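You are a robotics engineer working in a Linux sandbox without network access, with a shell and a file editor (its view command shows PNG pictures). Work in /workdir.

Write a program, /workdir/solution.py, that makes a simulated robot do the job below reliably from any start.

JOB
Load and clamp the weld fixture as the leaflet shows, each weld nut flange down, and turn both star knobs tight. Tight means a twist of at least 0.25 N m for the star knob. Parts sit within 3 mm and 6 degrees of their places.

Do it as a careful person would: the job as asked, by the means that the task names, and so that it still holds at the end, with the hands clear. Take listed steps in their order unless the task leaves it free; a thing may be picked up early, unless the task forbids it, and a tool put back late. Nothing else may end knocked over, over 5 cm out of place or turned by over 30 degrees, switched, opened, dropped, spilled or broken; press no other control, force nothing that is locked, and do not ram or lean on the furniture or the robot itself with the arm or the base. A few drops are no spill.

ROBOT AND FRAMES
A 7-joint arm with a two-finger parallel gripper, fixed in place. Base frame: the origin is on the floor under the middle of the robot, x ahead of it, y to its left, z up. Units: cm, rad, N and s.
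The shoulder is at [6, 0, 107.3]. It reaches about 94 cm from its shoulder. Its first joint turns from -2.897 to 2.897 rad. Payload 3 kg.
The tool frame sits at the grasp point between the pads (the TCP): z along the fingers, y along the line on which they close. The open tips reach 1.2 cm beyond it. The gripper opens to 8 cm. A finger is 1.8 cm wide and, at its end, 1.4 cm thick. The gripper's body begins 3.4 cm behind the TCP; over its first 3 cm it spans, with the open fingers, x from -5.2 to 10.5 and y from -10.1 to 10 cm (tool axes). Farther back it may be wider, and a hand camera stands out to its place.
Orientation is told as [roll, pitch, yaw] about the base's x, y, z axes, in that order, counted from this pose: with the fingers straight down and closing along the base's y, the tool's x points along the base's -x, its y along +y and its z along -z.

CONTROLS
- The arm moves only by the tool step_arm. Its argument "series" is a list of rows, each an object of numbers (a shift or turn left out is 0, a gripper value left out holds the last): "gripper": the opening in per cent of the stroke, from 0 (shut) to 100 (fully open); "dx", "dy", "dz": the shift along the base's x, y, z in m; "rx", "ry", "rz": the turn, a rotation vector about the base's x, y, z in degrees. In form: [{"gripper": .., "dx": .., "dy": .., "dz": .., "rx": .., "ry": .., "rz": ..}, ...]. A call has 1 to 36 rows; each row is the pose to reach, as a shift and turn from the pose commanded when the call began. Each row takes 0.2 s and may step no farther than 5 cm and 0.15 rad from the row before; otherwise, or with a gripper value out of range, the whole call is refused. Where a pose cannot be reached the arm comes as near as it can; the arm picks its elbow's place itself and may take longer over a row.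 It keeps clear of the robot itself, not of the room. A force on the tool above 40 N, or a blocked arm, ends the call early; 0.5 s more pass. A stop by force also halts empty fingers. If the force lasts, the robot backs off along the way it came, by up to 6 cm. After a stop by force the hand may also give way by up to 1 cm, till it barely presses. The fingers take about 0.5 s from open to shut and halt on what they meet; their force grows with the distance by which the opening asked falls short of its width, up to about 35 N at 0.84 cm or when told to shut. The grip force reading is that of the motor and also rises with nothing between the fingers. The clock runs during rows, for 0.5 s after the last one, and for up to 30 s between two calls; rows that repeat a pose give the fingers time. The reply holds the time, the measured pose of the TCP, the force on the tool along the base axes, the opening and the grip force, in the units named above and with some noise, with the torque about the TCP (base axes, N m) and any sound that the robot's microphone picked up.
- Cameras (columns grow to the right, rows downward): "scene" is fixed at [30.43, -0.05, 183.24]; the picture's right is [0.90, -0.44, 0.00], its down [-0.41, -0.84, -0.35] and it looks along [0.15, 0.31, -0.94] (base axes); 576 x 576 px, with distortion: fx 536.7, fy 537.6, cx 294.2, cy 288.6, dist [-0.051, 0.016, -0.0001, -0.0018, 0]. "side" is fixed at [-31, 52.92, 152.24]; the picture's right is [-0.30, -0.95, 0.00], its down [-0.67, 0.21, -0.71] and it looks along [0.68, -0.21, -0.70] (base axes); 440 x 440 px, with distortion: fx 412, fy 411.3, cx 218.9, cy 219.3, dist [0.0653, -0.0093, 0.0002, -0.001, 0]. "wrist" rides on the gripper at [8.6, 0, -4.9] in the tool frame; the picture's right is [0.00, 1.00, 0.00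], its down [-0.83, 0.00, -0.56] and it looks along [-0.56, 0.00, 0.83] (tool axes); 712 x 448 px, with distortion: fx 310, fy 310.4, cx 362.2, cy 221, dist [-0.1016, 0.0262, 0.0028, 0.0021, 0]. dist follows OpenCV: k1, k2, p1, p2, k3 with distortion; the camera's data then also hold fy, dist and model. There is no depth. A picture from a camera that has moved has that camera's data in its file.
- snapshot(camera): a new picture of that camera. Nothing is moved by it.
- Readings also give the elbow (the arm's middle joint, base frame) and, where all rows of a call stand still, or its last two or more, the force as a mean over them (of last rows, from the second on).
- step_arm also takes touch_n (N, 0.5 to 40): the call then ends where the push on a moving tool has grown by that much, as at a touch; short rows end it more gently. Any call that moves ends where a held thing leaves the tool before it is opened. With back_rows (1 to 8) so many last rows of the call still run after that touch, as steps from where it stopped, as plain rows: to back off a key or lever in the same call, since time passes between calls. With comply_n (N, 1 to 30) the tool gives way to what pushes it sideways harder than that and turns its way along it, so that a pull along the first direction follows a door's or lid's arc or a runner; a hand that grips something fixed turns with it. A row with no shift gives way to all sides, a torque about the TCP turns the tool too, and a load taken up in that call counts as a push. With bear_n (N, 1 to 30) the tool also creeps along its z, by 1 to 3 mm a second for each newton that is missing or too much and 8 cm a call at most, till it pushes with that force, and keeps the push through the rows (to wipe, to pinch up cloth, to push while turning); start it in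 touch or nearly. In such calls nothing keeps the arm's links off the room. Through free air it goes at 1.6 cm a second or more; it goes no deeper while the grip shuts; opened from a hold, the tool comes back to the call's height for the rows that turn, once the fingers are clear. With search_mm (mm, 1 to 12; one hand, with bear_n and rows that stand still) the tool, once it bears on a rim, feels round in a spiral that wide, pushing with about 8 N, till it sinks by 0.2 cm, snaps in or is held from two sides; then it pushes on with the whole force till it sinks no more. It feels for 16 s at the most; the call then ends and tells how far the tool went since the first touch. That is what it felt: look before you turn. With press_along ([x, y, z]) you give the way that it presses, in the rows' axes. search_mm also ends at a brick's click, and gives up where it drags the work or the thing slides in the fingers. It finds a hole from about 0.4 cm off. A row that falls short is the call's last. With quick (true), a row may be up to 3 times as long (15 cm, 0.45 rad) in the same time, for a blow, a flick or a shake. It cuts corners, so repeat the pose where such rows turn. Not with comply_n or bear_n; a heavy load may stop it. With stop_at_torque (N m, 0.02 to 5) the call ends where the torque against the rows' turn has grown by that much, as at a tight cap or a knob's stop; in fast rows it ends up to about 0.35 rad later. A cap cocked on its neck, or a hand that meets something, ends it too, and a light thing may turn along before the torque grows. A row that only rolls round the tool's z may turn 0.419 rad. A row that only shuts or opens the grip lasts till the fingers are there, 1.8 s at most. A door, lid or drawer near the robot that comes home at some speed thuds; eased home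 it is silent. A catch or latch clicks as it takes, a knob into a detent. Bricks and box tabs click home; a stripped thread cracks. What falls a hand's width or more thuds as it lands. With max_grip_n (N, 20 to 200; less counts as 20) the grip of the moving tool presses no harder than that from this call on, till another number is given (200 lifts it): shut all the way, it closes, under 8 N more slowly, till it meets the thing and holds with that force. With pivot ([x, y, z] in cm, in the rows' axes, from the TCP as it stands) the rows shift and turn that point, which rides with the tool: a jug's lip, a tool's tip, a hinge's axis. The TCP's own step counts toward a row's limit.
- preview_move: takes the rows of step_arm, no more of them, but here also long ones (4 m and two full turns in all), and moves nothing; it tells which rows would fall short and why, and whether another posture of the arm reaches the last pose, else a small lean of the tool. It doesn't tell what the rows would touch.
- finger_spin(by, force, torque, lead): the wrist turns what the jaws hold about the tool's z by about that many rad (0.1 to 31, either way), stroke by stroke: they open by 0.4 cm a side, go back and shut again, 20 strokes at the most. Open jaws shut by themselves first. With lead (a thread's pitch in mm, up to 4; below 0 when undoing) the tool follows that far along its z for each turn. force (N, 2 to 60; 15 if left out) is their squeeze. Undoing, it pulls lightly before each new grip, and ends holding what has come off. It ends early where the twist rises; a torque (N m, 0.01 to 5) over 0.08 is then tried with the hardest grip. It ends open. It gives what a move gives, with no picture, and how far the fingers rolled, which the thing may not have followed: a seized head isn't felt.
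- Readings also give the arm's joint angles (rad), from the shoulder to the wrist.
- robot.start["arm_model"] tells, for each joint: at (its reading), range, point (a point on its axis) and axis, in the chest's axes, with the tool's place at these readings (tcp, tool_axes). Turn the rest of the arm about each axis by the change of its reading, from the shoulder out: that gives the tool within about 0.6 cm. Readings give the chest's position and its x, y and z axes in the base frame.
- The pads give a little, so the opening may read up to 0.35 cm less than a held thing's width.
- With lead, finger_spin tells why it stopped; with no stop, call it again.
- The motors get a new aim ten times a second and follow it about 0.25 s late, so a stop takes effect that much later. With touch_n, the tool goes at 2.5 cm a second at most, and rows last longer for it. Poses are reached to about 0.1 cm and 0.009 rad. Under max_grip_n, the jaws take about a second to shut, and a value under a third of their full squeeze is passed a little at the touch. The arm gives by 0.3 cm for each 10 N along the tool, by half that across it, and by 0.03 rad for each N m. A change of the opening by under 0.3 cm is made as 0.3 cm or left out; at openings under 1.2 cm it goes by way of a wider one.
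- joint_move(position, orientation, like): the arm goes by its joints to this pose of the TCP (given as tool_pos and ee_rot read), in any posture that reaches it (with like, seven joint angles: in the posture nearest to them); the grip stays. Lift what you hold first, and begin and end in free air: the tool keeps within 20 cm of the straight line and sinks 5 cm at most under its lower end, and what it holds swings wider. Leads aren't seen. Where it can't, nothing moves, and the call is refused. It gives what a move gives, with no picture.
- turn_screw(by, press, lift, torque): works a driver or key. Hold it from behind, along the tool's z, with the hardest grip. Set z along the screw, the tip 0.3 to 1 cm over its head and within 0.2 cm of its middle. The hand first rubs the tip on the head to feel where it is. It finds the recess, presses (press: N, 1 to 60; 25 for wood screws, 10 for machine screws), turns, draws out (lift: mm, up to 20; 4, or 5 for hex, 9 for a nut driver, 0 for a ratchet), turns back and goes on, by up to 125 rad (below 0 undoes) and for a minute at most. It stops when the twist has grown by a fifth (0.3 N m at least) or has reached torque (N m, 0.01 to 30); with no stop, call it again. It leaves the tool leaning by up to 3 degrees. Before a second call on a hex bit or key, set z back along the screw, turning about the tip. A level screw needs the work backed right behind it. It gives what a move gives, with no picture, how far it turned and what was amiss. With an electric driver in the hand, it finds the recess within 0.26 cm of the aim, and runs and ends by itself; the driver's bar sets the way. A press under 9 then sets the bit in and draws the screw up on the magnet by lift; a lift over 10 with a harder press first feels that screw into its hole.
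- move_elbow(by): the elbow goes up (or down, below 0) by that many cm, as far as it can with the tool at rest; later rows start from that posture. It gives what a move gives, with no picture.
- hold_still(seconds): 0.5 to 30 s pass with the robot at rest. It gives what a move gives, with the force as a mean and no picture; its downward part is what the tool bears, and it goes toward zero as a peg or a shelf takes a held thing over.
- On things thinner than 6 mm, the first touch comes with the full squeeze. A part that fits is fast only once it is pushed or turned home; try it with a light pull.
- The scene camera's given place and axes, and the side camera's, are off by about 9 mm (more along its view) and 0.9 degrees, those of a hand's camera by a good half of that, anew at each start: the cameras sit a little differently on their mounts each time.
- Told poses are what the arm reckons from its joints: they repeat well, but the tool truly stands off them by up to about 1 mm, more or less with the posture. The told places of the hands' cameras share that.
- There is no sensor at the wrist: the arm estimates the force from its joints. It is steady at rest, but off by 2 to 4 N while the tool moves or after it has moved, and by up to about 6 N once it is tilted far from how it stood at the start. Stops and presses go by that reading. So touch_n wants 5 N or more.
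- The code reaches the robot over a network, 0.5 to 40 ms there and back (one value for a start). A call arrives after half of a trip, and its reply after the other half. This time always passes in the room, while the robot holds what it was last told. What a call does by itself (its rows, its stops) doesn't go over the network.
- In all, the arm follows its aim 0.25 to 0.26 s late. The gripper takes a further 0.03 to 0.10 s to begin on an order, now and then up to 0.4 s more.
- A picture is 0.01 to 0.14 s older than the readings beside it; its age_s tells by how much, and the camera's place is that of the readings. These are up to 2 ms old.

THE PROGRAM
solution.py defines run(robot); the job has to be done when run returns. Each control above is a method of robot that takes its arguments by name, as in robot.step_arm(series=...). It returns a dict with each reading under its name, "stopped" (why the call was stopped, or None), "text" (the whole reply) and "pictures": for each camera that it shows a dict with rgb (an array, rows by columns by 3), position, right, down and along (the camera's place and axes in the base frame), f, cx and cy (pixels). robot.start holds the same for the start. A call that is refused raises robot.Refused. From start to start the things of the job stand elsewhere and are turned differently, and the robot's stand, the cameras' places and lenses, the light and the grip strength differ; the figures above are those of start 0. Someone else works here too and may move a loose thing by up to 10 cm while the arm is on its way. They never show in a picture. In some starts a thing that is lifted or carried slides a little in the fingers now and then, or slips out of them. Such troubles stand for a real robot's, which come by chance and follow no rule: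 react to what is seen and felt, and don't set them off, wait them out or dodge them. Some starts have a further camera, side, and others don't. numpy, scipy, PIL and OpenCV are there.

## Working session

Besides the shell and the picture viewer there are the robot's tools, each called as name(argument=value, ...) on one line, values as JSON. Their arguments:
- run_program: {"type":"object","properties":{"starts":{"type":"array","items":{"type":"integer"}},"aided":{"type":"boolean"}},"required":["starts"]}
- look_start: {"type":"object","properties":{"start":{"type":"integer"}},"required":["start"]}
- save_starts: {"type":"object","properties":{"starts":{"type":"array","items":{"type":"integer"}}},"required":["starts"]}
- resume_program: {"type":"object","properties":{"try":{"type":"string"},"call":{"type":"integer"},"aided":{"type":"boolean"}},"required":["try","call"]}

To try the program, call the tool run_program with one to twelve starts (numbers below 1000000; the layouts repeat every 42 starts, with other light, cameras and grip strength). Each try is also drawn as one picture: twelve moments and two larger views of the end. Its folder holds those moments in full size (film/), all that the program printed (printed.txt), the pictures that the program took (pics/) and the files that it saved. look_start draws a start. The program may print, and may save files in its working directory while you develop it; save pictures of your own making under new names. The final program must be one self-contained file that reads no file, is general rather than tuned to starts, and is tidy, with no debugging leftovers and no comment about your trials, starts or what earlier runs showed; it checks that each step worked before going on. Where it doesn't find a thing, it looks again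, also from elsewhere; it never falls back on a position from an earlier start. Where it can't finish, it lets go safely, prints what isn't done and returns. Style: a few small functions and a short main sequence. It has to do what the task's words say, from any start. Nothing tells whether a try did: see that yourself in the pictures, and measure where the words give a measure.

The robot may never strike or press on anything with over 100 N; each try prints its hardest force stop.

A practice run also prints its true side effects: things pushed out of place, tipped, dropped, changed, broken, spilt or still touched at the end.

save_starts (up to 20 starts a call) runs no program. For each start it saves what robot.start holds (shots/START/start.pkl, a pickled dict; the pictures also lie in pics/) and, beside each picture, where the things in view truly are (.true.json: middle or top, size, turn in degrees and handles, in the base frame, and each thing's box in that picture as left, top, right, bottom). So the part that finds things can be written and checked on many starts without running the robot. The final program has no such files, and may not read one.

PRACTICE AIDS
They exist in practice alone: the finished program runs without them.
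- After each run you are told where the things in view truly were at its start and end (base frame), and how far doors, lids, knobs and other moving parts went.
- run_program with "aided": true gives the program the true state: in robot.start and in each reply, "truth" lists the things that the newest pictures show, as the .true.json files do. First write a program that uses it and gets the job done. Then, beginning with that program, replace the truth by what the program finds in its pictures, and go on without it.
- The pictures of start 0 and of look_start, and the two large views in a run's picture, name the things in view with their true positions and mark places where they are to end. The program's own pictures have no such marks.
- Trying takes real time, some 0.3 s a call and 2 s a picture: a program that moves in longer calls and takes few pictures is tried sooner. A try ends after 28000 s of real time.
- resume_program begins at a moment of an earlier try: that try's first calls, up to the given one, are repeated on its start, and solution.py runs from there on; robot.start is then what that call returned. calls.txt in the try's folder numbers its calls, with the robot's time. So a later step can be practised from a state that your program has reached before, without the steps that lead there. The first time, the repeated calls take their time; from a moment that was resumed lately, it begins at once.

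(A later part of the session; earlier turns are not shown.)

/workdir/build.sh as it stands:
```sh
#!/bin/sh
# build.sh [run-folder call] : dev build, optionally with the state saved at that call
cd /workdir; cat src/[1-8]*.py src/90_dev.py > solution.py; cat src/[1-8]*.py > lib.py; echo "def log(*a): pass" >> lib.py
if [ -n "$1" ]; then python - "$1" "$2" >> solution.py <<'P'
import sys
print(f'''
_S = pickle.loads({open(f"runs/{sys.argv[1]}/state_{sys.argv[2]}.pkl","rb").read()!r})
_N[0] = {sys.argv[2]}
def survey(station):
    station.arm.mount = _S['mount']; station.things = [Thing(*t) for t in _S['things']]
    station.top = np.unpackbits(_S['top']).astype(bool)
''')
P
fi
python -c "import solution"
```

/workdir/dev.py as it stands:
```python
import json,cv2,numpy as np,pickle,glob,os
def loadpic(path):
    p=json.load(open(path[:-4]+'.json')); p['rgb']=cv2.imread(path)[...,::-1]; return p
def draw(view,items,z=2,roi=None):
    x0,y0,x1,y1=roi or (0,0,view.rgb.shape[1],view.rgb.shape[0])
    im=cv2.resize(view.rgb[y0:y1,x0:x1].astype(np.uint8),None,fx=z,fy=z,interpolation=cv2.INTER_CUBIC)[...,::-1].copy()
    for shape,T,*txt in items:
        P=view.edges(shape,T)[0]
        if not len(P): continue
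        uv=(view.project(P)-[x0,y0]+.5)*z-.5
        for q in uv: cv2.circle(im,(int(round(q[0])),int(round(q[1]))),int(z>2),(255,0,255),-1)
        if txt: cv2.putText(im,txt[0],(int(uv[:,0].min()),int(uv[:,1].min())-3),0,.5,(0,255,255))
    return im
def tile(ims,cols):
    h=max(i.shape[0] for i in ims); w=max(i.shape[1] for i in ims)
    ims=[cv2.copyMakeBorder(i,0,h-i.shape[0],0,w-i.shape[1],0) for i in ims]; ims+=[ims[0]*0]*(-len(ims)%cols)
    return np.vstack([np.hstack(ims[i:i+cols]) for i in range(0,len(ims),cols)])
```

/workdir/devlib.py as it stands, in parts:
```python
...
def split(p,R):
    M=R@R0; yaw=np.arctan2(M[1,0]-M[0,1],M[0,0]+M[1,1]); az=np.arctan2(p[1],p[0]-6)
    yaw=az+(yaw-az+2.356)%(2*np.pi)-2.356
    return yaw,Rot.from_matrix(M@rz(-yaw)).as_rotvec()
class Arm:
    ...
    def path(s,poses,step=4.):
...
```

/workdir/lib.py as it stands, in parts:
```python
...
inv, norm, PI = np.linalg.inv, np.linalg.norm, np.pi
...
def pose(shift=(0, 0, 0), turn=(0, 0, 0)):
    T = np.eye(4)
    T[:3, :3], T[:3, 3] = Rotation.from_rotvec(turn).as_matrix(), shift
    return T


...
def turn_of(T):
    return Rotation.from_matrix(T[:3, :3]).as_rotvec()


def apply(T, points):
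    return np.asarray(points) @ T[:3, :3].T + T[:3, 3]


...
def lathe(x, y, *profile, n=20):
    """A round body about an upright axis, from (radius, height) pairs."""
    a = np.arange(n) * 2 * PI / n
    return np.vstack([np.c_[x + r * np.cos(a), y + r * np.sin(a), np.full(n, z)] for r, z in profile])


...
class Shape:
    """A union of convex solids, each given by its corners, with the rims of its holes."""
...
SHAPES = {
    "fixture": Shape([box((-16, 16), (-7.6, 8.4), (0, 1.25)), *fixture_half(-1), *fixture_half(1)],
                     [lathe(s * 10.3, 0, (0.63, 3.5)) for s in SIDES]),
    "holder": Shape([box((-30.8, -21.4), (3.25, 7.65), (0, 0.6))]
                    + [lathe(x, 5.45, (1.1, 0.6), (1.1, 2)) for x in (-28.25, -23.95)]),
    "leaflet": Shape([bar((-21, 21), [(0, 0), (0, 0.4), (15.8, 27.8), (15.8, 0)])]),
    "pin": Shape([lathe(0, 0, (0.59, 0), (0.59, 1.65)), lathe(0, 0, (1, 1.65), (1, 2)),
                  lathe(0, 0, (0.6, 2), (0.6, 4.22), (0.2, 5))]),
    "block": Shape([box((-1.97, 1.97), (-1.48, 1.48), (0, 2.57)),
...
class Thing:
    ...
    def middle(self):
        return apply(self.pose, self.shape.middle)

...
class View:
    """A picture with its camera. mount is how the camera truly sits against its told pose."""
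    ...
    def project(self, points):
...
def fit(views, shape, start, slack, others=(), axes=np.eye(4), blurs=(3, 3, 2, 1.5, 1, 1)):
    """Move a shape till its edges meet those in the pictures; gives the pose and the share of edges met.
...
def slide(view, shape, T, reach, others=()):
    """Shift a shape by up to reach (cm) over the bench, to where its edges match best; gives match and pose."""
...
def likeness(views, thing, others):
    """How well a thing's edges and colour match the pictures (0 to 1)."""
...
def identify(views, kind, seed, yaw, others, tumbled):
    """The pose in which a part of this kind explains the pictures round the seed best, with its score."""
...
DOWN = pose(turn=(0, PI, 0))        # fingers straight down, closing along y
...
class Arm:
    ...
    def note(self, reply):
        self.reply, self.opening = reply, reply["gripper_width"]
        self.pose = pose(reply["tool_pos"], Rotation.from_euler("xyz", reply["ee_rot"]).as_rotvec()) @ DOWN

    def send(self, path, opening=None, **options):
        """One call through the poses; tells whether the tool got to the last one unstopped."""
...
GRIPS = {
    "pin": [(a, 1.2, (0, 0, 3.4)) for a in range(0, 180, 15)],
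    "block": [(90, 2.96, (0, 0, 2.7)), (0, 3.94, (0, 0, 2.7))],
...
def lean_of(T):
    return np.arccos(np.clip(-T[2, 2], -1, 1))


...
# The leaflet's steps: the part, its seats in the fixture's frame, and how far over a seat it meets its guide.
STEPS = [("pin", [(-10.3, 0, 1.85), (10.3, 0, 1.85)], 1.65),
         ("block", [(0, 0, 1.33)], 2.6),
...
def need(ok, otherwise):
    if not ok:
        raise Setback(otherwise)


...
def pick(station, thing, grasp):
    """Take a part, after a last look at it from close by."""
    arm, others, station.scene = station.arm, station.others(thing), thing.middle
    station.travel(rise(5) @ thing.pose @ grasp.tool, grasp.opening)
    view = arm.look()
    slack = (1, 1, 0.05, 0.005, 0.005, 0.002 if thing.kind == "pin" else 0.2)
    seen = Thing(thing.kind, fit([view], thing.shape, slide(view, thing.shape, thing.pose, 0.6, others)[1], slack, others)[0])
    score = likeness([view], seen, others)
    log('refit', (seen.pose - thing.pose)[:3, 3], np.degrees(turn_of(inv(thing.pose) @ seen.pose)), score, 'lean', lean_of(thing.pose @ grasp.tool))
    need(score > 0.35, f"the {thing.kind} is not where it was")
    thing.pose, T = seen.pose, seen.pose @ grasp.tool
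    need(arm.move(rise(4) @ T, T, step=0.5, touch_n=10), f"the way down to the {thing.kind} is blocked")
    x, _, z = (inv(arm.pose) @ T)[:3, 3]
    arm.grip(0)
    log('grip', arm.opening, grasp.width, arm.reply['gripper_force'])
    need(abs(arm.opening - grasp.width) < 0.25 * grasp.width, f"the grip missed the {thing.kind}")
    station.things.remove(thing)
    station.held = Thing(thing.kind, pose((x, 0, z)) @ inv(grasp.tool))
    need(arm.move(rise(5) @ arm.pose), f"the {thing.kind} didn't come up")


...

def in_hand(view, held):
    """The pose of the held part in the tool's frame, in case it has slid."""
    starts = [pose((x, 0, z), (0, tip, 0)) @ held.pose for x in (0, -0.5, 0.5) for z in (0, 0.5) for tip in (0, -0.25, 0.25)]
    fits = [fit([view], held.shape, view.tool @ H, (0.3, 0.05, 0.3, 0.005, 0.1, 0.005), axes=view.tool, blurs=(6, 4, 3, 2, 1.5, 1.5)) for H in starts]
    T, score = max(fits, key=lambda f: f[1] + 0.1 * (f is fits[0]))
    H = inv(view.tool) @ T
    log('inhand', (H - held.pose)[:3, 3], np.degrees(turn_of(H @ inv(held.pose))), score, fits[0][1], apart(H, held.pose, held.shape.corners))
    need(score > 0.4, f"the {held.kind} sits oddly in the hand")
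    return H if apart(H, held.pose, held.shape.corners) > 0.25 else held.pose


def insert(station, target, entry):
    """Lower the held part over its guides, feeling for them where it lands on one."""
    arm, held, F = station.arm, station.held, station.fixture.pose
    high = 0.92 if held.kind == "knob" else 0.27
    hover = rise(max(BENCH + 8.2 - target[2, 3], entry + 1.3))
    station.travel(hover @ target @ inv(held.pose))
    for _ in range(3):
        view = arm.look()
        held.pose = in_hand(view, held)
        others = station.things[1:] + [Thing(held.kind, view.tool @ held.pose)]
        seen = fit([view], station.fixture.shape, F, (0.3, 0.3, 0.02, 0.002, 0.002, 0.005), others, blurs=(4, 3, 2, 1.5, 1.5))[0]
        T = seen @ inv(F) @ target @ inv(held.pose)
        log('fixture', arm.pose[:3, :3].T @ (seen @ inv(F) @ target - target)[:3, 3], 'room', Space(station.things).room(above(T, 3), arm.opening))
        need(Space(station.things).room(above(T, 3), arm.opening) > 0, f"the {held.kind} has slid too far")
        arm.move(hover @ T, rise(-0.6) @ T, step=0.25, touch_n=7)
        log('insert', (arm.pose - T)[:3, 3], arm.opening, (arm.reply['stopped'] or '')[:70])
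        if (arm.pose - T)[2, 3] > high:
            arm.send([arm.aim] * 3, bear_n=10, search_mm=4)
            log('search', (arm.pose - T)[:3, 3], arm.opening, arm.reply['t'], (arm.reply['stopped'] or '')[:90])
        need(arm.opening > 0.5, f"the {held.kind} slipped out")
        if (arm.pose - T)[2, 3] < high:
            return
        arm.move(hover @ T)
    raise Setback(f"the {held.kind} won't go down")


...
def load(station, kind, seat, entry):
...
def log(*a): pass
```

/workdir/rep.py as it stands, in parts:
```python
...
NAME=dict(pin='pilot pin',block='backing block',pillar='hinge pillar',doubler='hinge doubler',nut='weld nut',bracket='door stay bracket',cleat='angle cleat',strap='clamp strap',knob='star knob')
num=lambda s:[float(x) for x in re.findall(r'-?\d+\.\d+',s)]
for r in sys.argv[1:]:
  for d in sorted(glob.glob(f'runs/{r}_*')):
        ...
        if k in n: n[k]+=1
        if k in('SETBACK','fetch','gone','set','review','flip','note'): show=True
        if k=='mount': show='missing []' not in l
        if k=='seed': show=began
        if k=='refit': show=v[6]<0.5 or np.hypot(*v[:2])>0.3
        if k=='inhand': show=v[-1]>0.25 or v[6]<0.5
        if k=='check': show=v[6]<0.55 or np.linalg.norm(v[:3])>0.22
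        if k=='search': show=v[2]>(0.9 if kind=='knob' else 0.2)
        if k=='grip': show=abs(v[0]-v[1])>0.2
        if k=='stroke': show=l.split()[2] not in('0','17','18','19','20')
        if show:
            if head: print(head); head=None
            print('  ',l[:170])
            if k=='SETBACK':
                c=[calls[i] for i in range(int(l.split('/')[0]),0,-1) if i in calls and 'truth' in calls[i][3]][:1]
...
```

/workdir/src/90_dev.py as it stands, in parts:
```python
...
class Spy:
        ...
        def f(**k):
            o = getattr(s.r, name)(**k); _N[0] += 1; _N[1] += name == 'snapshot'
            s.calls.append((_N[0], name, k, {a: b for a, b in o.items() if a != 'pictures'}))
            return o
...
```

run_program(starts=[1,2,3,4], aided=true)

```text
start 1: the program ran to its end; ended at 891 s after 424 calls; force stops 0; side effects: none; picture: runs/014_start1/film.png
truly, at the start (base frame, cm): backing block middle [55.9, 28.5, 76.0], turned 162.0 degrees; hinge pillar middle [50.5, 0.0, 74.9], turned -88.0 degrees; door stay bracket middle [52.4, -40.4, 75.9], turned 171.0 degrees; pilot pin middle [48.0, 32.3, 76.5], turned 69.0 degrees; hinge doubler middle [51.9, 21.5, 74.7], turned 179.0 degrees; angle cleat middle [46.0, -23.6, 75.2], turned 142.0 degrees; clamp strap middle [60.6, -28.0, 74.6], turned 180.0 degrees; pilot pin middle [75.7, 4.3, 76.5], turned 171.0 degrees; hinge doubler middle [67.2, 38.4, 74.7], turned -148.0 degrees; angle cleat middle [63.5, -46.1, 75.2], turned 174.0 degrees; clamp strap middle [70.3, -32.2, 74.6], turned 40.0 degrees; weld nut middle [52.1, 41.8, 74.5], turned 34.0 degrees; weld nut middle [68.5, 20.8, 74.5], turned 146.0 degrees; weld nut middle [57.7, 15.5, 74.5],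 turned 27.0 degrees; weld nut middle [64.2, 29.8, 74.5], turned -8.0 degrees; star knob middle [43.7, -2.8, 75.0], turned 0.0 degrees
truly, at the end (base frame, cm): backing block middle [66.4, 0.1, 77.4], turned 90.0 degrees; hinge pillar middle [66.4, 0.0, 77.2], turned -90.0 degrees; door stay bracket middle [66.4, 0.0, 79.0], turned -90.0 degrees; pilot pin middle [66.5, -10.3, 78.3], turned 25.0 degrees; hinge doubler middle [66.4, 5.8, 77.8], turned 90.0 degrees; angle cleat middle [62.6, 5.7, 77.7], turned -90.0 degrees; clamp strap middle [69.6, 12.7, 78.8], turned -90.0 degrees; pilot pin middle [66.5, 10.3, 78.3], turned -100.0 degrees; hinge doubler middle [66.4, -5.8, 77.8], turned 90.0 degrees; angle cleat middle [62.6, -5.9, 77.7], turned -90.0 degrees; clamp strap middle [69.6, -12.7, 78.8], turned -90.0 degrees; weld nut middle [66.5, -4.3, 78.9], turned -29.0 degrees; weld nut middle [66.5, -7.3, 78.9], turned 89.0 degrees; weld nut middle [66.4, 7.3, 78.9], turned -31.0 degrees; weld nut middle [66.4, 4.3, 78.9], turned -31.0 degrees; star knob middle [70.7, 12.8, 80.4], turned 86.0 degrees
block: the arm was stopped on its way
done

start 2: the program ran to its end; ended at 1062 s after 501 calls; force stops 0; side effects: none; picture: runs/014_start2/film.png
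truly, at the start (base frame, cm): backing block middle [9.7, 54.0, 76.0], turned -1.0 degrees; hinge pillar middle [29.5, 33.4, 74.9], turned -55.0 degrees; door stay bracket middle [43.0, 53.9, 75.9], turned -10.0 degrees; pilot pin middle [18.7, 57.2, 76.5], turned 20.0 degrees; hinge doubler middle [23.8, 72.9, 74.7], turned 41.0 degrees; angle cleat middle [46.2, 19.2, 75.2], turned 29.0 degrees; clamp strap middle [67.7, -4.2, 74.6], turned -162.0 degrees; pilot pin middle [7.0, 44.9, 76.5], turned -176.0 degrees; hinge doubler middle [13.0, 61.9, 74.7], turned 132.0 degrees; angle cleat middle [54.6, 13.9, 75.2], turned -97.0 degrees; clamp strap middle [65.8, 17.5, 74.6], turned 155.0 degrees; weld nut middle [19.4, 30.9, 74.5], turned 132.0 degrees; weld nut middle [30.0, 52.7, 74.5], turned -118.0 degrees; weld nut middle [12.1, 41.6, 74.5], turned 173.0 degrees; weld nut middle [32.4, 61.6, 74.5], turned 26.0 degrees; star knob middle [65.6, 35.0, 75.0], turned 168.0 degrees
truly, at the end (base frame, cm): backing block middle [43.5, 36.4, 77.4], turned -45.0 degrees; hinge pillar middle [43.4, 36.4, 77.2], turned -45.0 degrees; door stay bracket middle [43.5, 36.4, 79.0], turned -45.0 degrees; pilot pin middle [36.2, 43.7, 78.3], turned 26.0 degrees; hinge doubler middle [47.6, 32.3, 77.8], turned -45.0 degrees; angle cleat middle [36.7, 37.8, 77.7], turned -45.0 degrees; clamp strap middle [54.6, 29.5, 78.8], turned -45.0 degrees; pilot pin middle [50.8, 29.2, 78.3], turned 144.0 degrees; hinge doubler middle [39.3, 40.5, 77.8], turned 135.0 degrees; angle cleat middle [44.8, 29.6, 77.7], turned -45.0 degrees; clamp strap middle [36.6, 47.7, 78.8], turned -45.0 degrees; weld nut middle [40.5, 39.4, 78.9], turned 75.0 degrees; weld nut middle [48.7, 31.3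, 78.9], turned -164.0 degrees; weld nut middle [46.6, 33.4, 78.9], turned 135.0 degrees; weld nut middle [38.4, 41.6, 78.9], turned -45.0 degrees; star knob middle [37.4, 48.4, 80.4], turned 61.0 degrees
block: the block won't go down
cleat: the cleat didn't come up
cleat: the arm was stopped on its way
knob: the arm was stopped on its way
done

start 3: the program ran to its end; ended at 980 s after 476 calls; force stops 0; side effects: none; picture: runs/014_start3/film.png
truly, at the start (base frame, cm): backing block middle [9.5, 52.9, 76.0], turned -30.0 degrees; hinge pillar middle [38.6, 25.9, 74.9], turned -60.0 degrees; door stay bracket middle [86.4, 19.2, 75.9], turned -20.0 degrees; pilot pin middle [12.9, 69.6, 76.5], turned 71.0 degrees; hinge doubler middle [9.3, 75.4, 74.7], turned -106.0 degrees; angle cleat middle [58.4, 5.6, 75.2], turned -4.0 degrees; clamp strap middle [61.5, 28.3, 74.6], turned 129.0 degrees; pilot pin middle [19.6, 51.0, 76.5], turned -79.0 degrees; hinge doubler middle [0.6, 71.8, 74.7], turned -12.0 degrees; angle cleat middle [79.3, 12.5, 75.2], turned -132.0 degrees; clamp strap middle [71.4, 20.8, 74.6], turned 94.0 degrees; weld nut middle [27.4, 53.9, 74.5], turned 173.0 degrees; weld nut middle [6.1, 59.1, 74.5], turned 137.0 degrees; weld nut middle [32.0, 76.6, 74.5], turned -80.0 degrees; weld nut middle [28.2, 81.7, 74.5], turned -66.0 degrees; star knob middle [73.3, 32.6, 75.0], turned 5.0 degrees
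truly, at the end (base frame, cm): backing block middle [43.5, 43.4, 77.4], turned -45.0 degrees; hinge pillar middle [43.4, 43.4, 77.2], turned -45.0 degrees; door stay bracket middle [43.5, 43.3, 79.0], turned -45.0 degrees; pilot pin middle [50.8, 36.2, 78.3], turned 11.0 degrees; hinge doubler middle [39.3, 47.6, 77.8], turned 135.0 degrees; angle cleat middle [36.7, 44.8, 77.7], turned -45.0 degrees; clamp strap middle [54.7, 36.5, 78.8], turned -45.0 degrees; pilot pin middle [36.2, 50.7, 78.3], turned -81.0 degrees; hinge doubler middle [47.5, 39.4, 77.8], turned -45.0 degrees; angle cleat middle [44.8, 36.6, 77.7], turned -45.0 degrees; clamp strap middle [36.6, 54.6, 78.8], turned -45.0 degrees; weld nut middle [38.3, 48.6, 78.9], turned 135.0 degrees; weld nut middle [40.4, 46.5, 78.9], turned 76.0 degrees; weld nut middle [46.5, 40.5, 78.9], turned -105.0 degrees; weld nut middle [48.7, 38.4, 78.9], turned -104.0 degrees; star knob middle [37.4, 55.5, 80.4], turned -57.0 degrees
nut: the grip missed the nut
done

start 4: the program ran to its end; ended at 972 s after 468 calls; force stops 0; side effects: none; picture: runs/014_start4/film.png
truly, at the start (base frame, cm): backing block middle [78.4, 34.8, 76.0], turned 141.0 degrees; hinge pillar middle [45.4, -1.8, 74.9], turned -93.0 degrees; door stay bracket middle [81.2, -29.9, 75.9], turned 95.0 degrees; pilot pin middle [52.5, 0.4, 76.5], turned 58.0 degrees; hinge doubler middle [62.0, 25.0, 74.7], turned -82.0 degrees; angle cleat middle [68.5, -39.9, 75.2], turned 148.0 degrees; clamp strap middle [43.4, -31.6, 74.6], turned -54.0 degrees; pilot pin middle [40.1, 15.9, 76.5], turned -10.0 degrees; hinge doubler middle [64.8, 39.5, 74.7], turned -40.0 degrees; angle cleat middle [56.5,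 -23.4, 75.2], turned -139.0 degrees; clamp strap middle [50.0, -47.3, 74.6], turned 72.0 degrees; weld nut middle [72.6, 30.1, 74.5], turned 96.0 degrees; weld nut middle [52.1, 42.0, 74.5], turned -84.0 degrees; weld nut middle [54.9, 33.2, 74.5], turned -68.0 degrees; weld nut middle [41.7, 23.9, 74.5], turned -137.0 degrees; star knob middle [64.3, -20.3, 75.0], turned 43.0 degrees
truly, at the end (base frame, cm): backing block middle [61.5, 0.1, 77.4], turned 90.0 degrees; hinge pillar middle [61.5, 0.0, 77.2], turned -90.0 degrees; door stay bracket middle [61.5, 0.1, 79.0], turned -90.0 degrees; pilot pin middle [61.5, 10.3, 78.3], turned 83.0 degrees; hinge doubler middle [61.5, -5.7, 77.8], turned -90.0 degrees; angle cleat middle [57.6, -5.8, 77.7], turned -90.0 degrees; clamp strap middle [64.5, 12.7, 78.8], turned -90.0 degrees; pilot pin middle [61.5, -10.3, 78.3], turned -29.0 degrees; hinge doubler middle [61.5, 5.8, 77.8], turned -90.0 degrees; angle cleat middle [57.6, 5.8, 77.7], turned -90.0 degrees; clamp strap middle [64.6, -12.9, 78.8], turned -88.0 degrees; weld nut middle [61.6, 7.3, 78.9], turned 30.0 degrees; weld nut middle [61.5, -7.3, 78.9], turned -150.0 degrees; weld nut middle [61.5, -4.4, 78.9], turned -90.0 degrees; weld nut middle [61.6, 4.3, 78.9], turned -150.0 degrees; star knob middle [65.7, 12.8, 80.4], turned 24.0 degrees
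block: the block won't go down
done
```

```bash
cd /workdir; python rep.py 014 | head -120
```

```text
## runs/014_start1 423/73
26/10 ===== pin [-10.30 0.00 1.85]
   34/12 inhand [-0.05 -0.01 0.11] [0.03 2.81 -0.00] 0.72 0.72 0.32
39/13 ===== pin [10.30 0.00 1.85]
   47/15 inhand [-0.04 0.00 0.11] [-0.00 3.62 0.00] 0.74 0.74 0.37
52/16 ===== block [0.00 0.00 1.33]
   58/17 SETBACK the arm was stopped on its way 117.80 [-15.48 -5.70 10.81] 0.00 stopped in row 6: the held thing left the tool; the commanded pose is now the measured one
      truth [59.3, 19.5, 76.0] tilt 0 [74.0, 78.0]
   66/20 seed copper [-19.56 -7.13 0.60] block 0.83
   66/20 review [60.83 15.32 74.00] missing []
147/41 ===== nut [7.30 0.00 4.38]
   147/41 fetch nut [-20.76 1.97 -0.06] 1.00 0.41
   154/42 set down [-20.77 -0.02 1.60] [0.03 0.01 -0.05] None
   162/45 seed brass [-20.80 -0.00 0.60] nut 0.91
   162/45 review [66.50 20.68 74.50] missing []
209/57 ===== strap [-12.80 4.20 4.13]
   213/58 grip 1.94 2 44.20
   216/59 inhand [-0.11 0.01 0.34] [-0.02 -0.51 0.05] 0.85 0.85 0.38
221/60 ===== strap [12.80 4.20 4.13]
   225/61 grip 1.94 2 43.60
320/66 ===== knob [12.80 4.20 5.33]
   320/66 fetch knob [28.27 15.31 -0.02] 1.00 0.10
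   327/67 set down [28.40 13.23 2.02] [0.01 -0.02 0.00] stopped in row 11: the force on the tool changed by as much as was asked; the commanded pose now lies on the row's li
   335/70 seed red [28.53 13.29 0.60] knob 0.94
   335/70 review [79.68 -28.53 75.05] missing []
   {'search': 9, 'insert': 17}
## runs/014_start2 500/93
27/10 ===== pin [-10.30 0.00 1.85]
   34/12 inhand [-0.01 0.05 0.10] [0.02 2.96 -0.00] 0.78 0.78 0.29
50/16 ===== block [0.00 0.00 1.33]
   52/17 refit [-0.00 -0.04 -0.08] [0.01 -0.28 -0.61] 0.37 lean 0.00
   59/18 search [-0.16 0.09 0.51] 2.97 121.00 stopped in row 3: it sank and bears again, or is held from two sides; the commanded pose i
   63/19 search [-0.19 0.01 0.52] 2.97 132.10 stopped in row 3: it sank and bears again, or is held from two sides; the commanded pose i
   67/20 search [-0.12 0.10 0.51] 2.97 143.20 stopped in row 3: it sank and bears again, or is held from two sides; the commanded pose i
   68/20 SETBACK the block won't go down 144.20 [0.04 -0.06 10.83] 2.97 None
      truth [43.5, 36.3, 84.2] tilt 0 [82.2, 86.3]
   72/20 set down [-20.75 -20.35 2.71] [-0.01 -0.00 -0.06] None
   83/23 seed copper [-20.72 -20.16 0.60] block 0.70
   83/23 review [14.30 36.68 76.01] missing []
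   85/24 refit [-0.04 -0.06 -0.02] [-0.09 -0.04 -0.57] 0.38 lean 0.01
   92/25 search [-0.10 0.09 0.44] 2.97 187.50 stopped in row 3: it sank and bears again, or is held from two sides; the commanded pose i
167/45 ===== nut [7.30 0.00 4.38]
   167/45 fetch nut [-21.03 1.95 -0.00] 1.00 0.41
   174/46 set down [-22.00 -0.03 1.58] [0.04 0.03 -0.08] None
   182/49 seed brass [-22.00 -0.00 0.60] nut 0.89
   182/49 review [27.88 51.95 74.54] missing []
193/52 ===== bracket [0.00 0.00 3.03]
   193/52 fetch bracket [-12.64 11.96 -0.02] 1.00 0.60
   197/53 grip 3.30 3.60 40.40
   200/53 set down [-23.20 -1.14 1.76] [0.01 0.03 -0.05] stopped in row 11: the force on the tool changed by as much as was asked; the commanded pose now lies on the row's l
   208/56 seed brass [-23.46 -0.75 0.60] bracket 0.83
   208/56 review [26.18 51.96 76.01] missing []
   210/57 refit [-0.03 -0.01 0.03] [0.16 0.26 -0.32] 0.47 lean 0.00
219/59 ===== cleat [-5.80 -4.00 2.43]
   224/60 SETBACK the cleat didn't come up 431.20 [23.27 -8.70 6.46] 0.00 stopped in row 2: the held thing left the tool; the commanded pose is now the measured one
      truth [46.2, 19.2, 75.2] tilt 0 [74.0, 76.4]
      truth [53.2, 13.5, 75.2] tilt 0 [74.0, 76.4]
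   233/63 seed steel [22.95 -9.42 0.60] cleat 0.77
   233/63 review [53.75 13.79 74.00] missing []
   239/64 SETBACK the arm was stopped on its way 457.60 [12.34 -8.03 9.59] 0.00 stopped in row 4: the held thing left the tool; the commanded pose is now the measured one
      truth [45.8, 19.7, 75.2] tilt 0 [74.0, 76.4]
      truth [49.9, 15.6, 75.2] tilt 0 [74.0, 76.4]
   248/67 gone cleat
   248/67 seed steel [13.71 -10.26 0.60] cleat 0.86
   248/67 seed steel [19.09 -10.33 0.60] cleat 0.84
   248/67 review [46.47 22.00 74.00] missing []
   248/67 fetch cleat [13.48 -10.19 -0.01] 1.00 1.28
   255/68 set down [13.54 -12.30 2.87] [0.06 0.02 -0.11] None
   263/71 seed steel [12.99 -11.93 0.60] cleat 0.86
   263/71 review [43.95 18.91 75.75] missing []
   270/73 inhand [0.06 0.02 -0.15] [-0.03 -3.07 0.02] 0.82 0.82 0.26
274/74 ===== cleat [5.80 -4.00 2.43]
   281/76 inhand [0.02 0.02 -0.20] [0.06 -4.27 -0.03] 0.83 0.83 0.34
286/77 ===== strap [-12.80 4.20 4.13]
   290/78 grip 1.96 2 41.10
   294/79 inhand [-0.16 0.07 0.34] [0.01 0.09 0.06] 0.80 0.80 0.39
298/80 ===== strap [12.80 4.20 4.13]
   302/81 grip 1.96 2 41.30
398/86 ===== knob [12.80 4.20 5.33]
   404/87 SETBACK the arm was stopped on its way 840.80 [18.09 3.05 10.20] 0.00 stopped in row 9: the held thing left the tool; the commanded pose is now the measured one
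      truth [37.4, 48.4, 80.4] tilt 0 [79.4, 81.5]
   412/90 seed red [23.02 1.96 0.60] knob 0.91
   412/90 review [58.38 25.75 74.00] missing []
   {'search': 8, 'insert': 21}
## runs/014_start3 475/86
26/10 ===== pin [-10.30 0.00 1.85]
   33/12 inhand [-0.12 0.03 0.24] [0.02 4.78 -0.00] 0.75 0.75 0.61
38/13 ===== pin [10.30 0.00 1.85]
   46/15 inhand [-0.12 0.01 0.06] [-0.02 3.62 -0.00] 0.62 0.48 0.45
112/31 ===== nut [-4.30 0.00 4.38]
   116/32 grip 0.00 1.72 19.10
   116/32 SETBACK the grip missed the nut 238.20 [-37.41 -15.33 1.54] 0.00 None
      truth [38.3, 48.7, 79.0] tilt 0 [78.5, 79.5]
      truth [14.3, 60.5, 74.5] tilt 0 [74.0, 75.0]
      truth [32.0, 76.6, 74.5] tilt 0 [74.0, 75.0]
      truth [28.2, 81.7, 74.5] tilt 0 [74.0, 75.0]
   123/35 gone nut
   123/35 seed brass [-32.60 -8.60 0.60] nut 0.57
   123/35 review [6.07 59.15 74.51] missing []
   123/35 fetch nut [-32.60 -8.58 0.98] -0.97 0.18
   126/36 refit [0.02 -0.07 -0.00] [1.73 -0.90 7.99] 0.36 lean 0.11
   131/36 set down [-32.99 -8.72 1.99] [-0.00 0.01 -0.18] None
   139/39 seed brass [-32.73 -8.73 0.60] nut 0.81
   139/39 review [14.27 60.77 74.71] missing []
   141/40 refit [-0.01 -0.03 -0.00] [0.02 0.04 0.51] 0.41 lean 0.04
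150/42 ===== nut [4.30 0.00 4.38]
   150/42 fetch nut [-31.50 15.34 0.00] 1.00 0.51
   158/43 set down [-32.79 11.90 1.78] [-0.02 0.01 -0.13] None
   166/46 seed brass [-32.88 11.84 0.60] nut 0.82
   166/46 review [28.81 75.24 74.61] missing []
178/49 ===== nut [7.30 0.00 4.38]
   178/49 fetch nut [-37.86 16.31 -0.00] 1.00 0.40
   185/50 set down [-36.40 10.82 1.71] [0.02 0.02 -0.04] None
   193/53 seed brass [-36.40 10.80 0.60] nut 0.80
   193/53 review [25.41 76.93 74.50] missing []
204/56 ===== bracket [0.00 0.00 3.03]
   204/56 fetch bracket [47.51 13.12 -0.01] 1.00 0.30
   211/57 set down [42.79 12.00 1.62] [0.06 0.04 0.02] None
   220/60 seed brass [42.93 11.84 0.60] bracket 0.72
   220/60 review [82.29 21.80 75.94] missing []Exception ignored on flushing sys.stdout:
BrokenPipeError: [Errno 32] Broken pipe
```

```bash
cd /workdir && python rep.py 014 > /tmp/r.txt; sed -n '121,200p' /tmp/r.txt | cut -c1-150; ls runs/014_start2/pics | head -8; cat >> dev.py <<'P'
class Run:
    """pictures, states and calls of a run"""
    def __init__(s,name):
        s.d=glob.glob(f'runs/{name}')[0]; s.calls=pickle.load(open(s.d+'/calls.pkl','rb'))
        s.pics=[f for f in sorted(glob.glob(s.d+'/pics/*_wrist.png'),key=lambda f:int(os.path.basename(f).split('_')[0])) if '/000_' not in f]
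        s.snaps=[i for i,c in enumerate(s.calls) if c[1]=='snapshot']; s.pics=s.pics[-len(s.snaps):]
        s.states={int(f.split('_')[-1][:-4]):f for f in glob.glob(s.d+'/state_*.pkl')}
        s.log=open(s.d+'/log.txt').read().splitlines()
    def state(s,k):
        import lib
        n=s.calls[s.snaps[k-1]][0]; S=pickle.load(open(s.states[max([a for a in s.states if a<n] or [min(s.states)])],'rb'))
        S['things']=[lib.Thing(*t) for t in S['things']]; S['top']=np.unpackbits(S['top']).astype(bool); return S
    def reply(s,k):
        return [c[3] for c in s.calls[:s.snaps[k-1]] if 'gripper_width' in c[3]][-1]
    def truth(s,k):
        return [c[3]['truth'] for c in s.calls[:s.snaps[k-1]+1] if 'truth' in c[3]][-1]
    def view(s,k):
        import lib
        return lib.View(loadpic(s.pics[k-1]),s.state(k)['mount'],s.reply(k)['gripper_width'])
def crop(v,items,point,z=4,w=70,h=60):
    u=v.project([point])[0].astype(int); u=np.clip(u,[w,h],[712-w,448-h]); return draw(v,items,z,(u[0]-w,u[1]-h,u[0]+w,u[1]+h))
P
grep -E "^(5[0-9]|6[0-4]|8[4-9]|9[0-6])/" runs/014_start2/log.txt | cut -c1-130
```

```text
243/66 ===== cleat [5.80 -4.00 2.43]
   245/67 refit [0.03 -0.03 -0.02] [0.17 0.01 -0.34] 0.48 lean 0.00
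   250/68 inhand [-0.21 -0.01 0.15] [0.05 -0.72 -0.04] 0.79 0.79 0.27
254/69 ===== strap [-12.80 4.20 4.13]
   258/70 grip 1.97 2 28.60
266/72 ===== strap [12.80 4.20 4.13]
   266/72 fetch strap [23.37 0.79 -0.03] 1.00 0.56
   270/73 grip 1.97 2.43 27.70
   273/73 set down [23.64 1.44 1.57] [0.05 0.04 0.01] None
   281/76 seed brass [23.49 2.47 0.60] strap 0.84
   281/76 review [62.00 28.47 74.61] missing []
   285/77 grip 1.97 2 28.00
   290/78 inhand [-0.22 0.02 0.26] [0.04 -0.30 -0.02] 0.83 0.83 0.35
   292/78 search [-0.04 -0.17 0.50] 1.97 552.00 stopped in row 3: it sank and bears again, or is held from two sides; the commanded pose i
   {'search': 10, 'insert': 18}
## runs/014_start4 467/80
26/10 ===== pin [-10.30 0.00 1.85]
   33/12 inhand [-0.17 -0.02 0.17] [-0.08 2.57 0.00] 0.76 0.76 0.43
38/13 ===== pin [10.30 0.00 1.85]
   47/15 inhand [-0.06 -0.01 0.10] [-0.00 3.77 0.00] 0.72 0.72 0.41
51/16 ===== block [0.00 0.00 1.33]
   51/16 fetch block [-34.77 16.83 -0.02] 1.00 0.10
   58/17 set down [-35.17 15.63 2.69] [-0.00 -0.09 0.03] stopped in row 11: the force on the tool changed by as much as was asked; the commanded pose 
   66/20 seed copper [-35.27 15.56 0.60] block 0.69
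   66/20 review [77.12 35.20 76.01] missing []
   75/22 search [0.12 0.13 0.58] 2.98 145.80 stopped in row 3: it sank and bears again, or is held from two sides; the commanded pose i
   79/23 search [0.19 0.12 0.55] 2.98 155.90 stopped in row 3: it sank and bears again, or is held from two sides; the commanded pose i
   83/24 search [0.17 0.06 0.59] 2.98 166.00 stopped in row 3: it sank and bears again, or is held from two sides; the commanded pose i
   84/24 SETBACK the block won't go down 166.90 [-0.04 0.07 10.78] 2.98 None
      truth [61.6, -0.1, 84.2] tilt 0 [82.2, 86.2]
   89/24 set down [-16.00 -21.61 2.66] [0.05 -0.03 -0.04] stopped in row 11: the force on the tool changed by as much as was asked; the commanded pose
   100/27 seed copper [-15.85 -21.40 0.60] block 0.72
   100/27 review [39.92 15.99 76.01] missing []
136/36 ===== doubler [5.80 0.00 3.03]
   136/36 fetch doubler [-24.94 0.51 -0.04] 1.00 0.00
   140/37 grip 5.90 6 27.70
   143/37 set down [-24.41 -1.18 1.52] [-0.01 0.00 -0.00] stopped in row 11: the force on the tool changed by as much as was asked; the commanded pose
   152/40 seed steel [-24.24 -1.13 0.60] doubler 0.82
   152/40 review [60.32 24.39 74.69] missing []
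210/55 ===== bracket [0.00 0.00 3.03]
   210/55 fetch bracket [29.95 19.68 -0.04] 1.00 1.21
   217/56 set down [33.23 15.55 2.05] [-0.04 -0.02 -0.07] stopped in row 11: the force on the tool changed by as much as was asked; the commanded pose
   226/59 seed brass [31.94 15.51 0.60] bracket 0.77
   226/59 review [77.13 -32.01 76.07] missing []
261/68 ===== strap [-12.80 4.20 4.13]
   265/69 grip 1.97 2 28.30
272/71 ===== strap [12.80 4.20 4.13]
   276/72 grip 1.97 2 28.00
   {'search': 10, 'insert': 20}
000_scene.json
000_scene.png
000_side.json
000_side.png
000_wrist.json
000_wrist.png
002_wrist.json
002_wrist.png
50/16 check [-0.15 -0.01 0.02] [0.55 1.81 19.99] 0.71
50/16 ===== block [0.00 0.00 1.33] t 100.30 q [0.48 0.35 0.09 2.28 -0.07 0.52 -1.72]
52/17 refit [-0.00 -0.04 -0.08] [0.01 -0.28 -0.61] 0.37 lean 0.00
54/17 grip 2.97 2.96 41.30
57/18 inhand [0.12 0.07 -0.05] [0.07 0.84 -0.11] 0.77 0.77 0.16
57/18 fixture [0.04 0.07 -0.05] room 0.64
58/18 insert [-0.01 0.01 2.53] 2.97 stopped in row 21: the force on the tool changed by as much as was ask
59/18 search [-0.16 0.09 0.51] 2.97 121.00 stopped in row 3: it sank and bears again, or is held from two sides; the commanded pos
61/19 inhand [0.10 0.07 -0.05] [-0.02 0.85 -0.07] 0.80 0.80 0.14
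61/19 fixture [0.04 0.02 -0.04] room 0.63
62/19 insert [0.06 0.05 2.53] 2.97 stopped in row 21: the force on the tool changed by as much as was ask
63/19 search [-0.19 0.01 0.52] 2.97 132.10 stopped in row 3: it sank and bears again, or is held from two sides; the commanded pos
85/24 refit [-0.04 -0.06 -0.02] [-0.09 -0.04 -0.57] 0.38 lean 0.01
87/24 grip 2.97 2.96 41.20
90/25 inhand [0.10 0.07 -0.11] [-0.10 0.01 0.08] 0.74 0.74 0.16
90/25 fixture [0.00 0.02 -0.04] room 0.55
91/25 insert [0.07 0.04 2.50] 2.97 stopped in row 21: the force on the tool changed by as much as was ask
92/25 search [-0.10 0.09 0.44] 2.97 187.50 stopped in row 3: it sank and bears again, or is held from two sides; the commanded pos
94/26 inhand [0.05 0.06 -0.08] [-0.07 0.03 0.07] 0.74 0.74 0.11
94/26 fixture [0.01 0.01 -0.05] room 0.56
95/26 insert [-0.00 0.04 2.51] 2.97 stopped in row 21: the force on the tool changed by as much as was ask
96/26 search [-0.03 0.10 -0.12] 2.97 197.80 stopped in row 3: it sank and bears again, or is held from two sides; the commanded po
```

```bash
cd /workdir && cat > tin.py <<'P'
import sys,re
from lib import *
from dev import *
from rep import NAME,num
for name in sys.argv[1:]:
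  R=Run(name)
  for l in R.log:
    w=l.split()
    if w[1]=='=====': kind=w[2]
    if w[1]=='inhand' and num(l)[-1]>0.2:
        k=int(w[0].split('/')[1]); r=R.reply(k); T=pose(r['tool_pos'],Rotation.from_euler('xyz',r['ee_rot']).as_rotvec())@DOWN
        t=min((t for t in R.truth(k) if t['name']==NAME[kind]),key=lambda t:norm(t['centre']-T[:3,3]))
        print(name[-2:],k,kind,num(l)[:3],num(l)[4],'truth',apply(inv(T),t['centre']).round(2),t['tilt'])
P
sed -i 's/^for r in sys.argv\[1:\]:/for r in sys.argv[1:] if __name__=="__main__" else []:/' rep.py; python tin.py 014_start1 014_start2 014_start3 014_start4
python - <<'P'
import sys; sys.path.insert(0,'/workdir')
from lib import *
from dev import *
ims=[]
for name,k,kind,H in (('014_start1',12,'pin',pose((0,0,3.4))@DOWN),('014_start3',12,'pin',pose((0,0,3.4))@DOWN),('014_start4',15,'pin',pose((0,0,3.4))@DOWN)):
    v=Run(name).view(k); ims.append(crop(v,[(SHAPES[kind],v.tool@H)],apply(v.tool,(0,0,1)),4,60,90))
cv2.imwrite('v/k.png',tile(ims,3))
P
```

```text
t1 12 pin [-0.05, -0.01, 0.11] 2.81 truth [ 0.03 -0.08  0.88] 1
t1 15 pin [-0.04, 0.0, 0.11] 3.62 truth [-0.13  0.01  0.91] 1
t1 59 strap [-0.11, 0.01, 0.34] -0.51 truth [-0.13  0.01  1.11] 0
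t2 12 pin [-0.01, 0.05, 0.1] 2.96 truth [ 0.12 -0.04  1.02] 1
t2 73 cleat [0.06, 0.02, -0.15] -3.07 truth [-0.73  0.02  0.16] 0
t2 76 cleat [0.02, 0.02, -0.2] -4.27 truth [-0.76 -0.03  0.28] 0
t2 79 strap [-0.16, 0.07, 0.34] 0.09 truth [-0.16  0.06  0.91] 0
t3 12 pin [-0.12, 0.03, 0.24] 4.78 truth [ 0.08 -0.01  0.95] 0
t3 15 pin [-0.12, 0.01, 0.06] 3.62 truth [-0.13  0.02  0.92] 1
t3 68 cleat [-0.21, -0.01, 0.15] -0.72 truth [-0.67 -0.01  0.2 ] 0
t3 78 strap [-0.22, 0.02, 0.26] -0.3 truth [-0.9   0.03  1.  ] 0
t4 12 pin [-0.17, -0.02, 0.17] 2.57 truth [0.06 0.02 0.87] 0
t4 15 pin [-0.06, -0.01, 0.1] 3.77 truth [ 0.   -0.02  0.85] 1
t4 61 bracket [0.09, -0.02, 0.03] -2.14 truth [ 0.18 -0.01 -0.47] 1
t4 64 cleat [0.13, -0.01, 0.08] 3.7 truth [-0.7   0.03  0.25] 0
```

View /workdir/v/k.png

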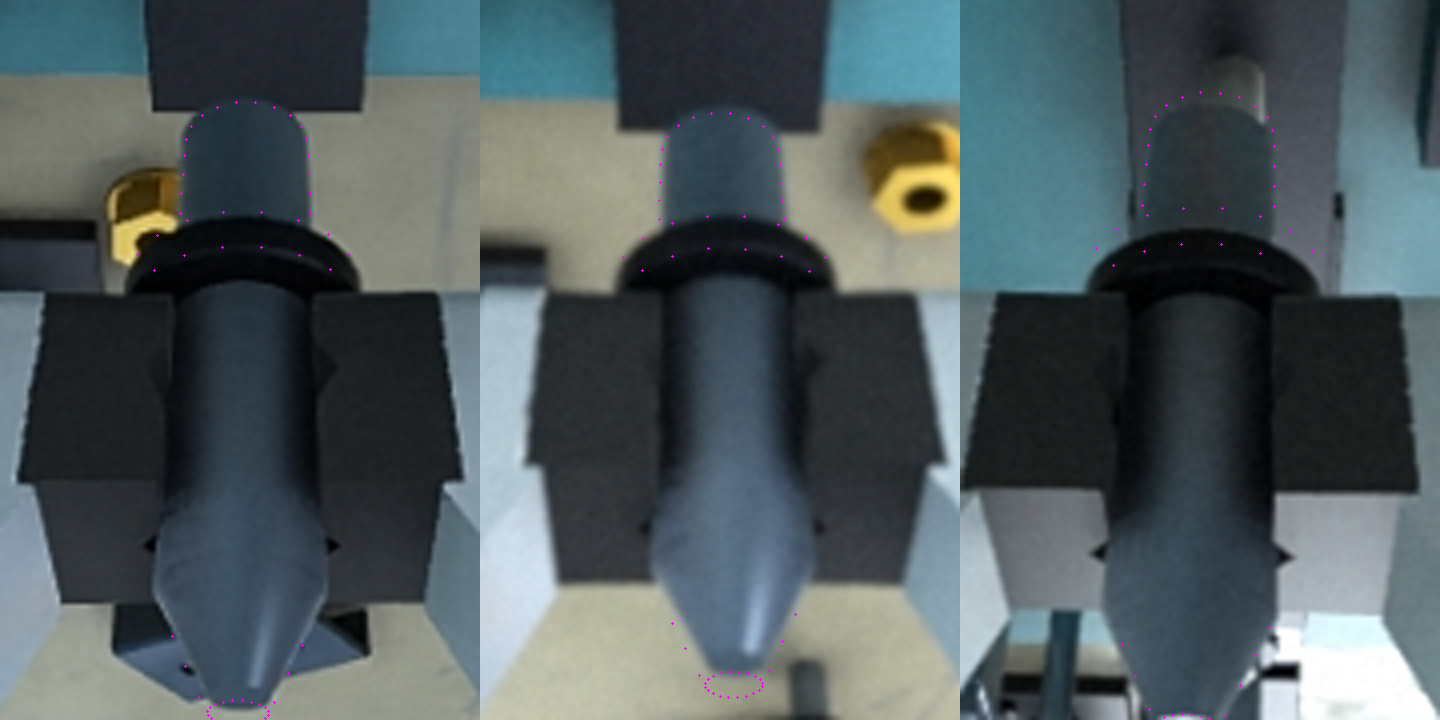

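```bash
cd /workdir && cat > tpin.py <<'P'
import sys
from lib import *
from dev import *
from scipy.optimize import minimize
G=[]
for name in ('014_start1','014_start2','014_start3','014_start4'):
    R=Run(name); kind=None
    for l in R.log:
        w=l.split()
        if w[1]=='=====': kind=w[2]
        if kind=='pin' and w[1] in('inhand','refit'):
            k=int(w[0].split('/')[1]); v=R.view(k)
            t=min((t for t in R.truth(k) if t['name']=='pilot pin'),key=lambda t:norm(t['centre']-v.tool[:3,3]))
            G.append((v,pose(np.array(t['centre'])-(0,0,2.5))))
def shape(p):
    r0,c0,c1,rc,r1,z1,rt,zt=p
    return Shape([lathe(0,0,(r0,0),(r0,c0)),lathe(0,0,(rc,c0),(rc,c1)),lathe(0,0,(r1,c1),(r1,z1),(rt,zt))])
def score(p,show=False):
    sh=shape(p); out=[fit([v],sh,T,(.05,.05,.04,.005,.005,.001),blurs=(3,2,1.5,1)) for v,T in G]
    if show:
        for (v,T0),(T,s) in zip(G,out): print(round(s,2),(v.tool[:3,:3].T@(T-T0)[:3,3]).round(2))
    return -np.mean([s for _,s in out])
p=np.array([.59,1.65,2,1,.6,4.22,.2,5]); print(score(p))
r=minimize(score,p,method='Nelder-Mead',options=dict(maxfev=160,initial_simplex=np.vstack([p,p+np.diag([.02,.08,.08,.04,.02,-.1,.05,-.08])])))
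print(r.x.round(2),r.fun); score(r.x,True)
P
python tpin.py
```

```text
-0.5699579802913392
[0.58 1.74 2.12 0.98 0.58 4.26 0.2  4.97] -0.7143327269641675
0.65 [ 0.03 -0.06  0.  ]
0.72 [0.03 0.05 0.04]
0.84 [0.03 0.1  0.  ]
0.68 [ 0.09 -0.    0.03]
0.75 [ 0.02  0.11 -0.01]
0.42 [-0.04  0.07 -0.01]
0.84 [-0.03  0.09 -0.03]
0.56 [-0.03  0.09 -0.02]
0.72 [-0.04 -0.07 -0.01]
0.8 [-0.06 -0.05 -0.03]
0.79 [-0.01 -0.04  0.01]
0.63 [-0.02 -0.02 -0.01]
0.67 [-0.01  0.   -0.02]
0.8 [-0.06 -0.08 -0.03]
0.84 [-0.01  0.01 -0.01]
0.73 [-0.05 -0.04 -0.04]
```

```bash
cd /workdir && python - <<'P'
s=open('src/10_geometry.py').read()
s=s.replace('''lathe(0, 0, (0.59, 0), (0.59, 1.65)), lathe(0, 0, (1, 1.65), (1, 2)),
                  lathe(0, 0, (0.6, 2), (0.6, 4.22), (0.2, 5))]''','''lathe(0, 0, (0.58, 0), (0.58, 1.73)), lathe(0, 0, (0.98, 1.73), (0.98, 2.12)),
                  lathe(0, 0, (0.58, 2.12), (0.58, 4.26), (0.2, 4.98))]''')
open('src/10_geometry.py','w').write(s)
s=open('src/35_plan.py').read()
s=s.replace('(a, 1.2, (0, 0, 3.4))','(a, 1.16, (0, 0, 3.5))')
open('src/35_plan.py','w').write(s)
s=open('src/40_job.py').read()
s=s.replace('(-10.3, 0, 1.85), (10.3, 0, 1.85)], 1.65','(-10.3, 0, 1.78), (10.3, 0, 1.78)], 1.7')
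a=s.index('def in_hand('); b=s.index('def insert(')
s=s[:a]+'''def in_hand(view, held):
    """The pose of the held part in the tool's frame: as it was gripped, unless it has clearly slid."""
    def fitted(H, slack):
        T, score = fit([view], held.shape, view.tool @ H, slack, axes=view.tool, blurs=(5, 3, 2, 1.5, 1.5))
        return inv(view.tool) @ T, score

    H, score = fitted(held.pose, (0.02, 0.1, 0.02, 0.002, 0.002, 0.002))
    slid = max((fitted(pose((x, 0, z), (0, tip, 0)) @ held.pose, (0.1, 0.05, 0.1, 0.003, 0.05, 0.003))
                for x in (0, -0.4, 0.4) for z in (0, 0.4, 0.8) for tip in (0, -0.2, 0.2)), key=lambda f: f[1])
    log('inhand', (H - held.pose)[:3, 3], score, (slid[0] - held.pose)[:3, 3], np.degrees(turn_of(slid[0] @ inv(held.pose)))[1], slid[1], apply(held.pose, held.shape.middle))
    if slid[1] > score + 0.17:
        H, score = slid
    need(score > 0.4, f"the {held.kind} sits oddly in the hand")
    return H


'''+s[b:]
a=s.index("        if (arm.pose - T)[2, 3] > high:"); b=s.index('        need(arm.opening > 0.5, f"the {held.kind} slipped out")')
s=s[:a]+'''        for _ in range(3):
            level = arm.pose[2, 3]
            if level > T[2, 3] + high and arm.opening > 0.5:
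                arm.send([arm.aim] * 3, bear_n=10, search_mm=4)
                log('search', (inv(F) @ arm.pose - inv(F) @ T)[:3, 3], arm.opening, arm.reply['t'], (arm.reply['stopped'] or '')[:60])
            if arm.pose[2, 3] > level - 0.2:
                break
'''+s[b:]
s=s.replace("log('insert', (arm.pose - T)[:3, 3]","log('insert', (inv(F) @ arm.pose - inv(F) @ T)[:3, 3]")
s=s.replace('''    seen = Thing(thing.kind, fit([view], thing.shape, slide(view, thing.shape, thing.pose, 0.6, others)[1], slack, others)[0])
    score = likeness([view], seen, others)
    log('refit', (seen.pose - thing.pose)[:3, 3], np.degrees(turn_of(inv(thing.pose) @ seen.pose)), score, 'lean', lean_of(thing.pose @ grasp.tool))
    need(score > 0.35, f"the {thing.kind} is not where it was")
    thing.pose, T = seen.pose, seen.pose @ grasp.tool
''','''    seen, score = fit([view], thing.shape, slide(view, thing.shape, thing.pose, 0.6, others)[1], slack, others)
    log('refit', (seen - thing.pose)[:3, 3], np.degrees(turn_of(inv(thing.pose) @ seen)), score, 'lean', lean_of(thing.pose @ grasp.tool))
    need(score > 0.42, f"the {thing.kind} is not where it was")
    thing.pose, T = seen, seen @ grasp.tool
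''')
open('src/40_job.py','w').write(s)
s=open('rep.py').read()
s=s.replace("if k=='inhand': show=v[-1]>0.25 or v[6]<0.5","""if k=='inhand':
            show=v[8]>v[3]+0.12 or v[3]<0.5
            c=[calls[i][3] for i in range(int(l.split('/')[0]),0,-1) if i in calls and 'tool_pos' in calls[i][3]][:1]
            tr=calls.get(int(l.split('/')[0]),[0,0,0,{}])[3].get('truth') or (c and c[0].get('truth'))
            if tr:
                from scipy.spatial.transform import Rotation as Ro
                M=Ro.from_euler('xyz',c[0]['ee_rot']).as_matrix()@np.diag([-1,1,-1]); ts=[(M.T@(np.array(t['centre'])-c[0]['tool_pos'])-v[9:12],t['tilt']) for t in tr if t['name']==NAME[kind]]
                e,tilt=min(ts,key=lambda e:np.linalg.norm(e[0])) if ts else (np.ones(3)*9,0)
                l=l.rsplit(' [',1)[0]+f' TRUE {e.round(2)} {tilt}'; show|=(3>np.linalg.norm(e)>0.27 or (tilt>3 and np.linalg.norm(e)<3))""").replace("v[6]<0.5 or np.hypot","v[6]<0.55 or np.hypot").replace("abs(v[0]-v[1])>0.2","abs(v[0]-v[1])>0.25").replace("if k in('SETBACK','fetch','gone','set','review','flip','note')","if k in('SETBACK','fetch','gone','flip','note')").replace("if k=='seed': show=began","if k=='seed': show=began and v[3]<0.62\n        if k=='review': show='missing []' not in l").replace("l[:170]","l[:135]")
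open('rep.py','w').write(s)
P
cat > tid.py <<'P'
from lib import *
from dev import *
import lib
R=Run('014_start3'); views=[R.view(k) for k in (33,34,35)]; S=R.state(33); th=S['things']; F=th[0].pose
seed=apply(F,(-32.6,-8.6,0.6)); others=[t for t in th if norm(t.middle[:2]-[6.07,59.15])>1]
sc,t=identify(views,'nut',seed,0.3,others,True); print(sc,t.pose[2,2],t.middle)
sc2,t2=identify(views,'nut',seed,0.3,others,False); print(sc2,t2.pose[2,2],t2.middle)
cv2.imwrite('v/k.png',tile([crop(v,[(x.shape,x.pose)],seed,6,40,30) for x in (t,t2) for v in views],3))
P
./build.sh; python tid.py
```

```text
0.7913319235398553 0.9997687946475106 [14.32081942 60.57277361 74.5311061 ]
0.7867164301535412 0.9999999578889175 [14.32086698 60.57489294 74.50563546]
```

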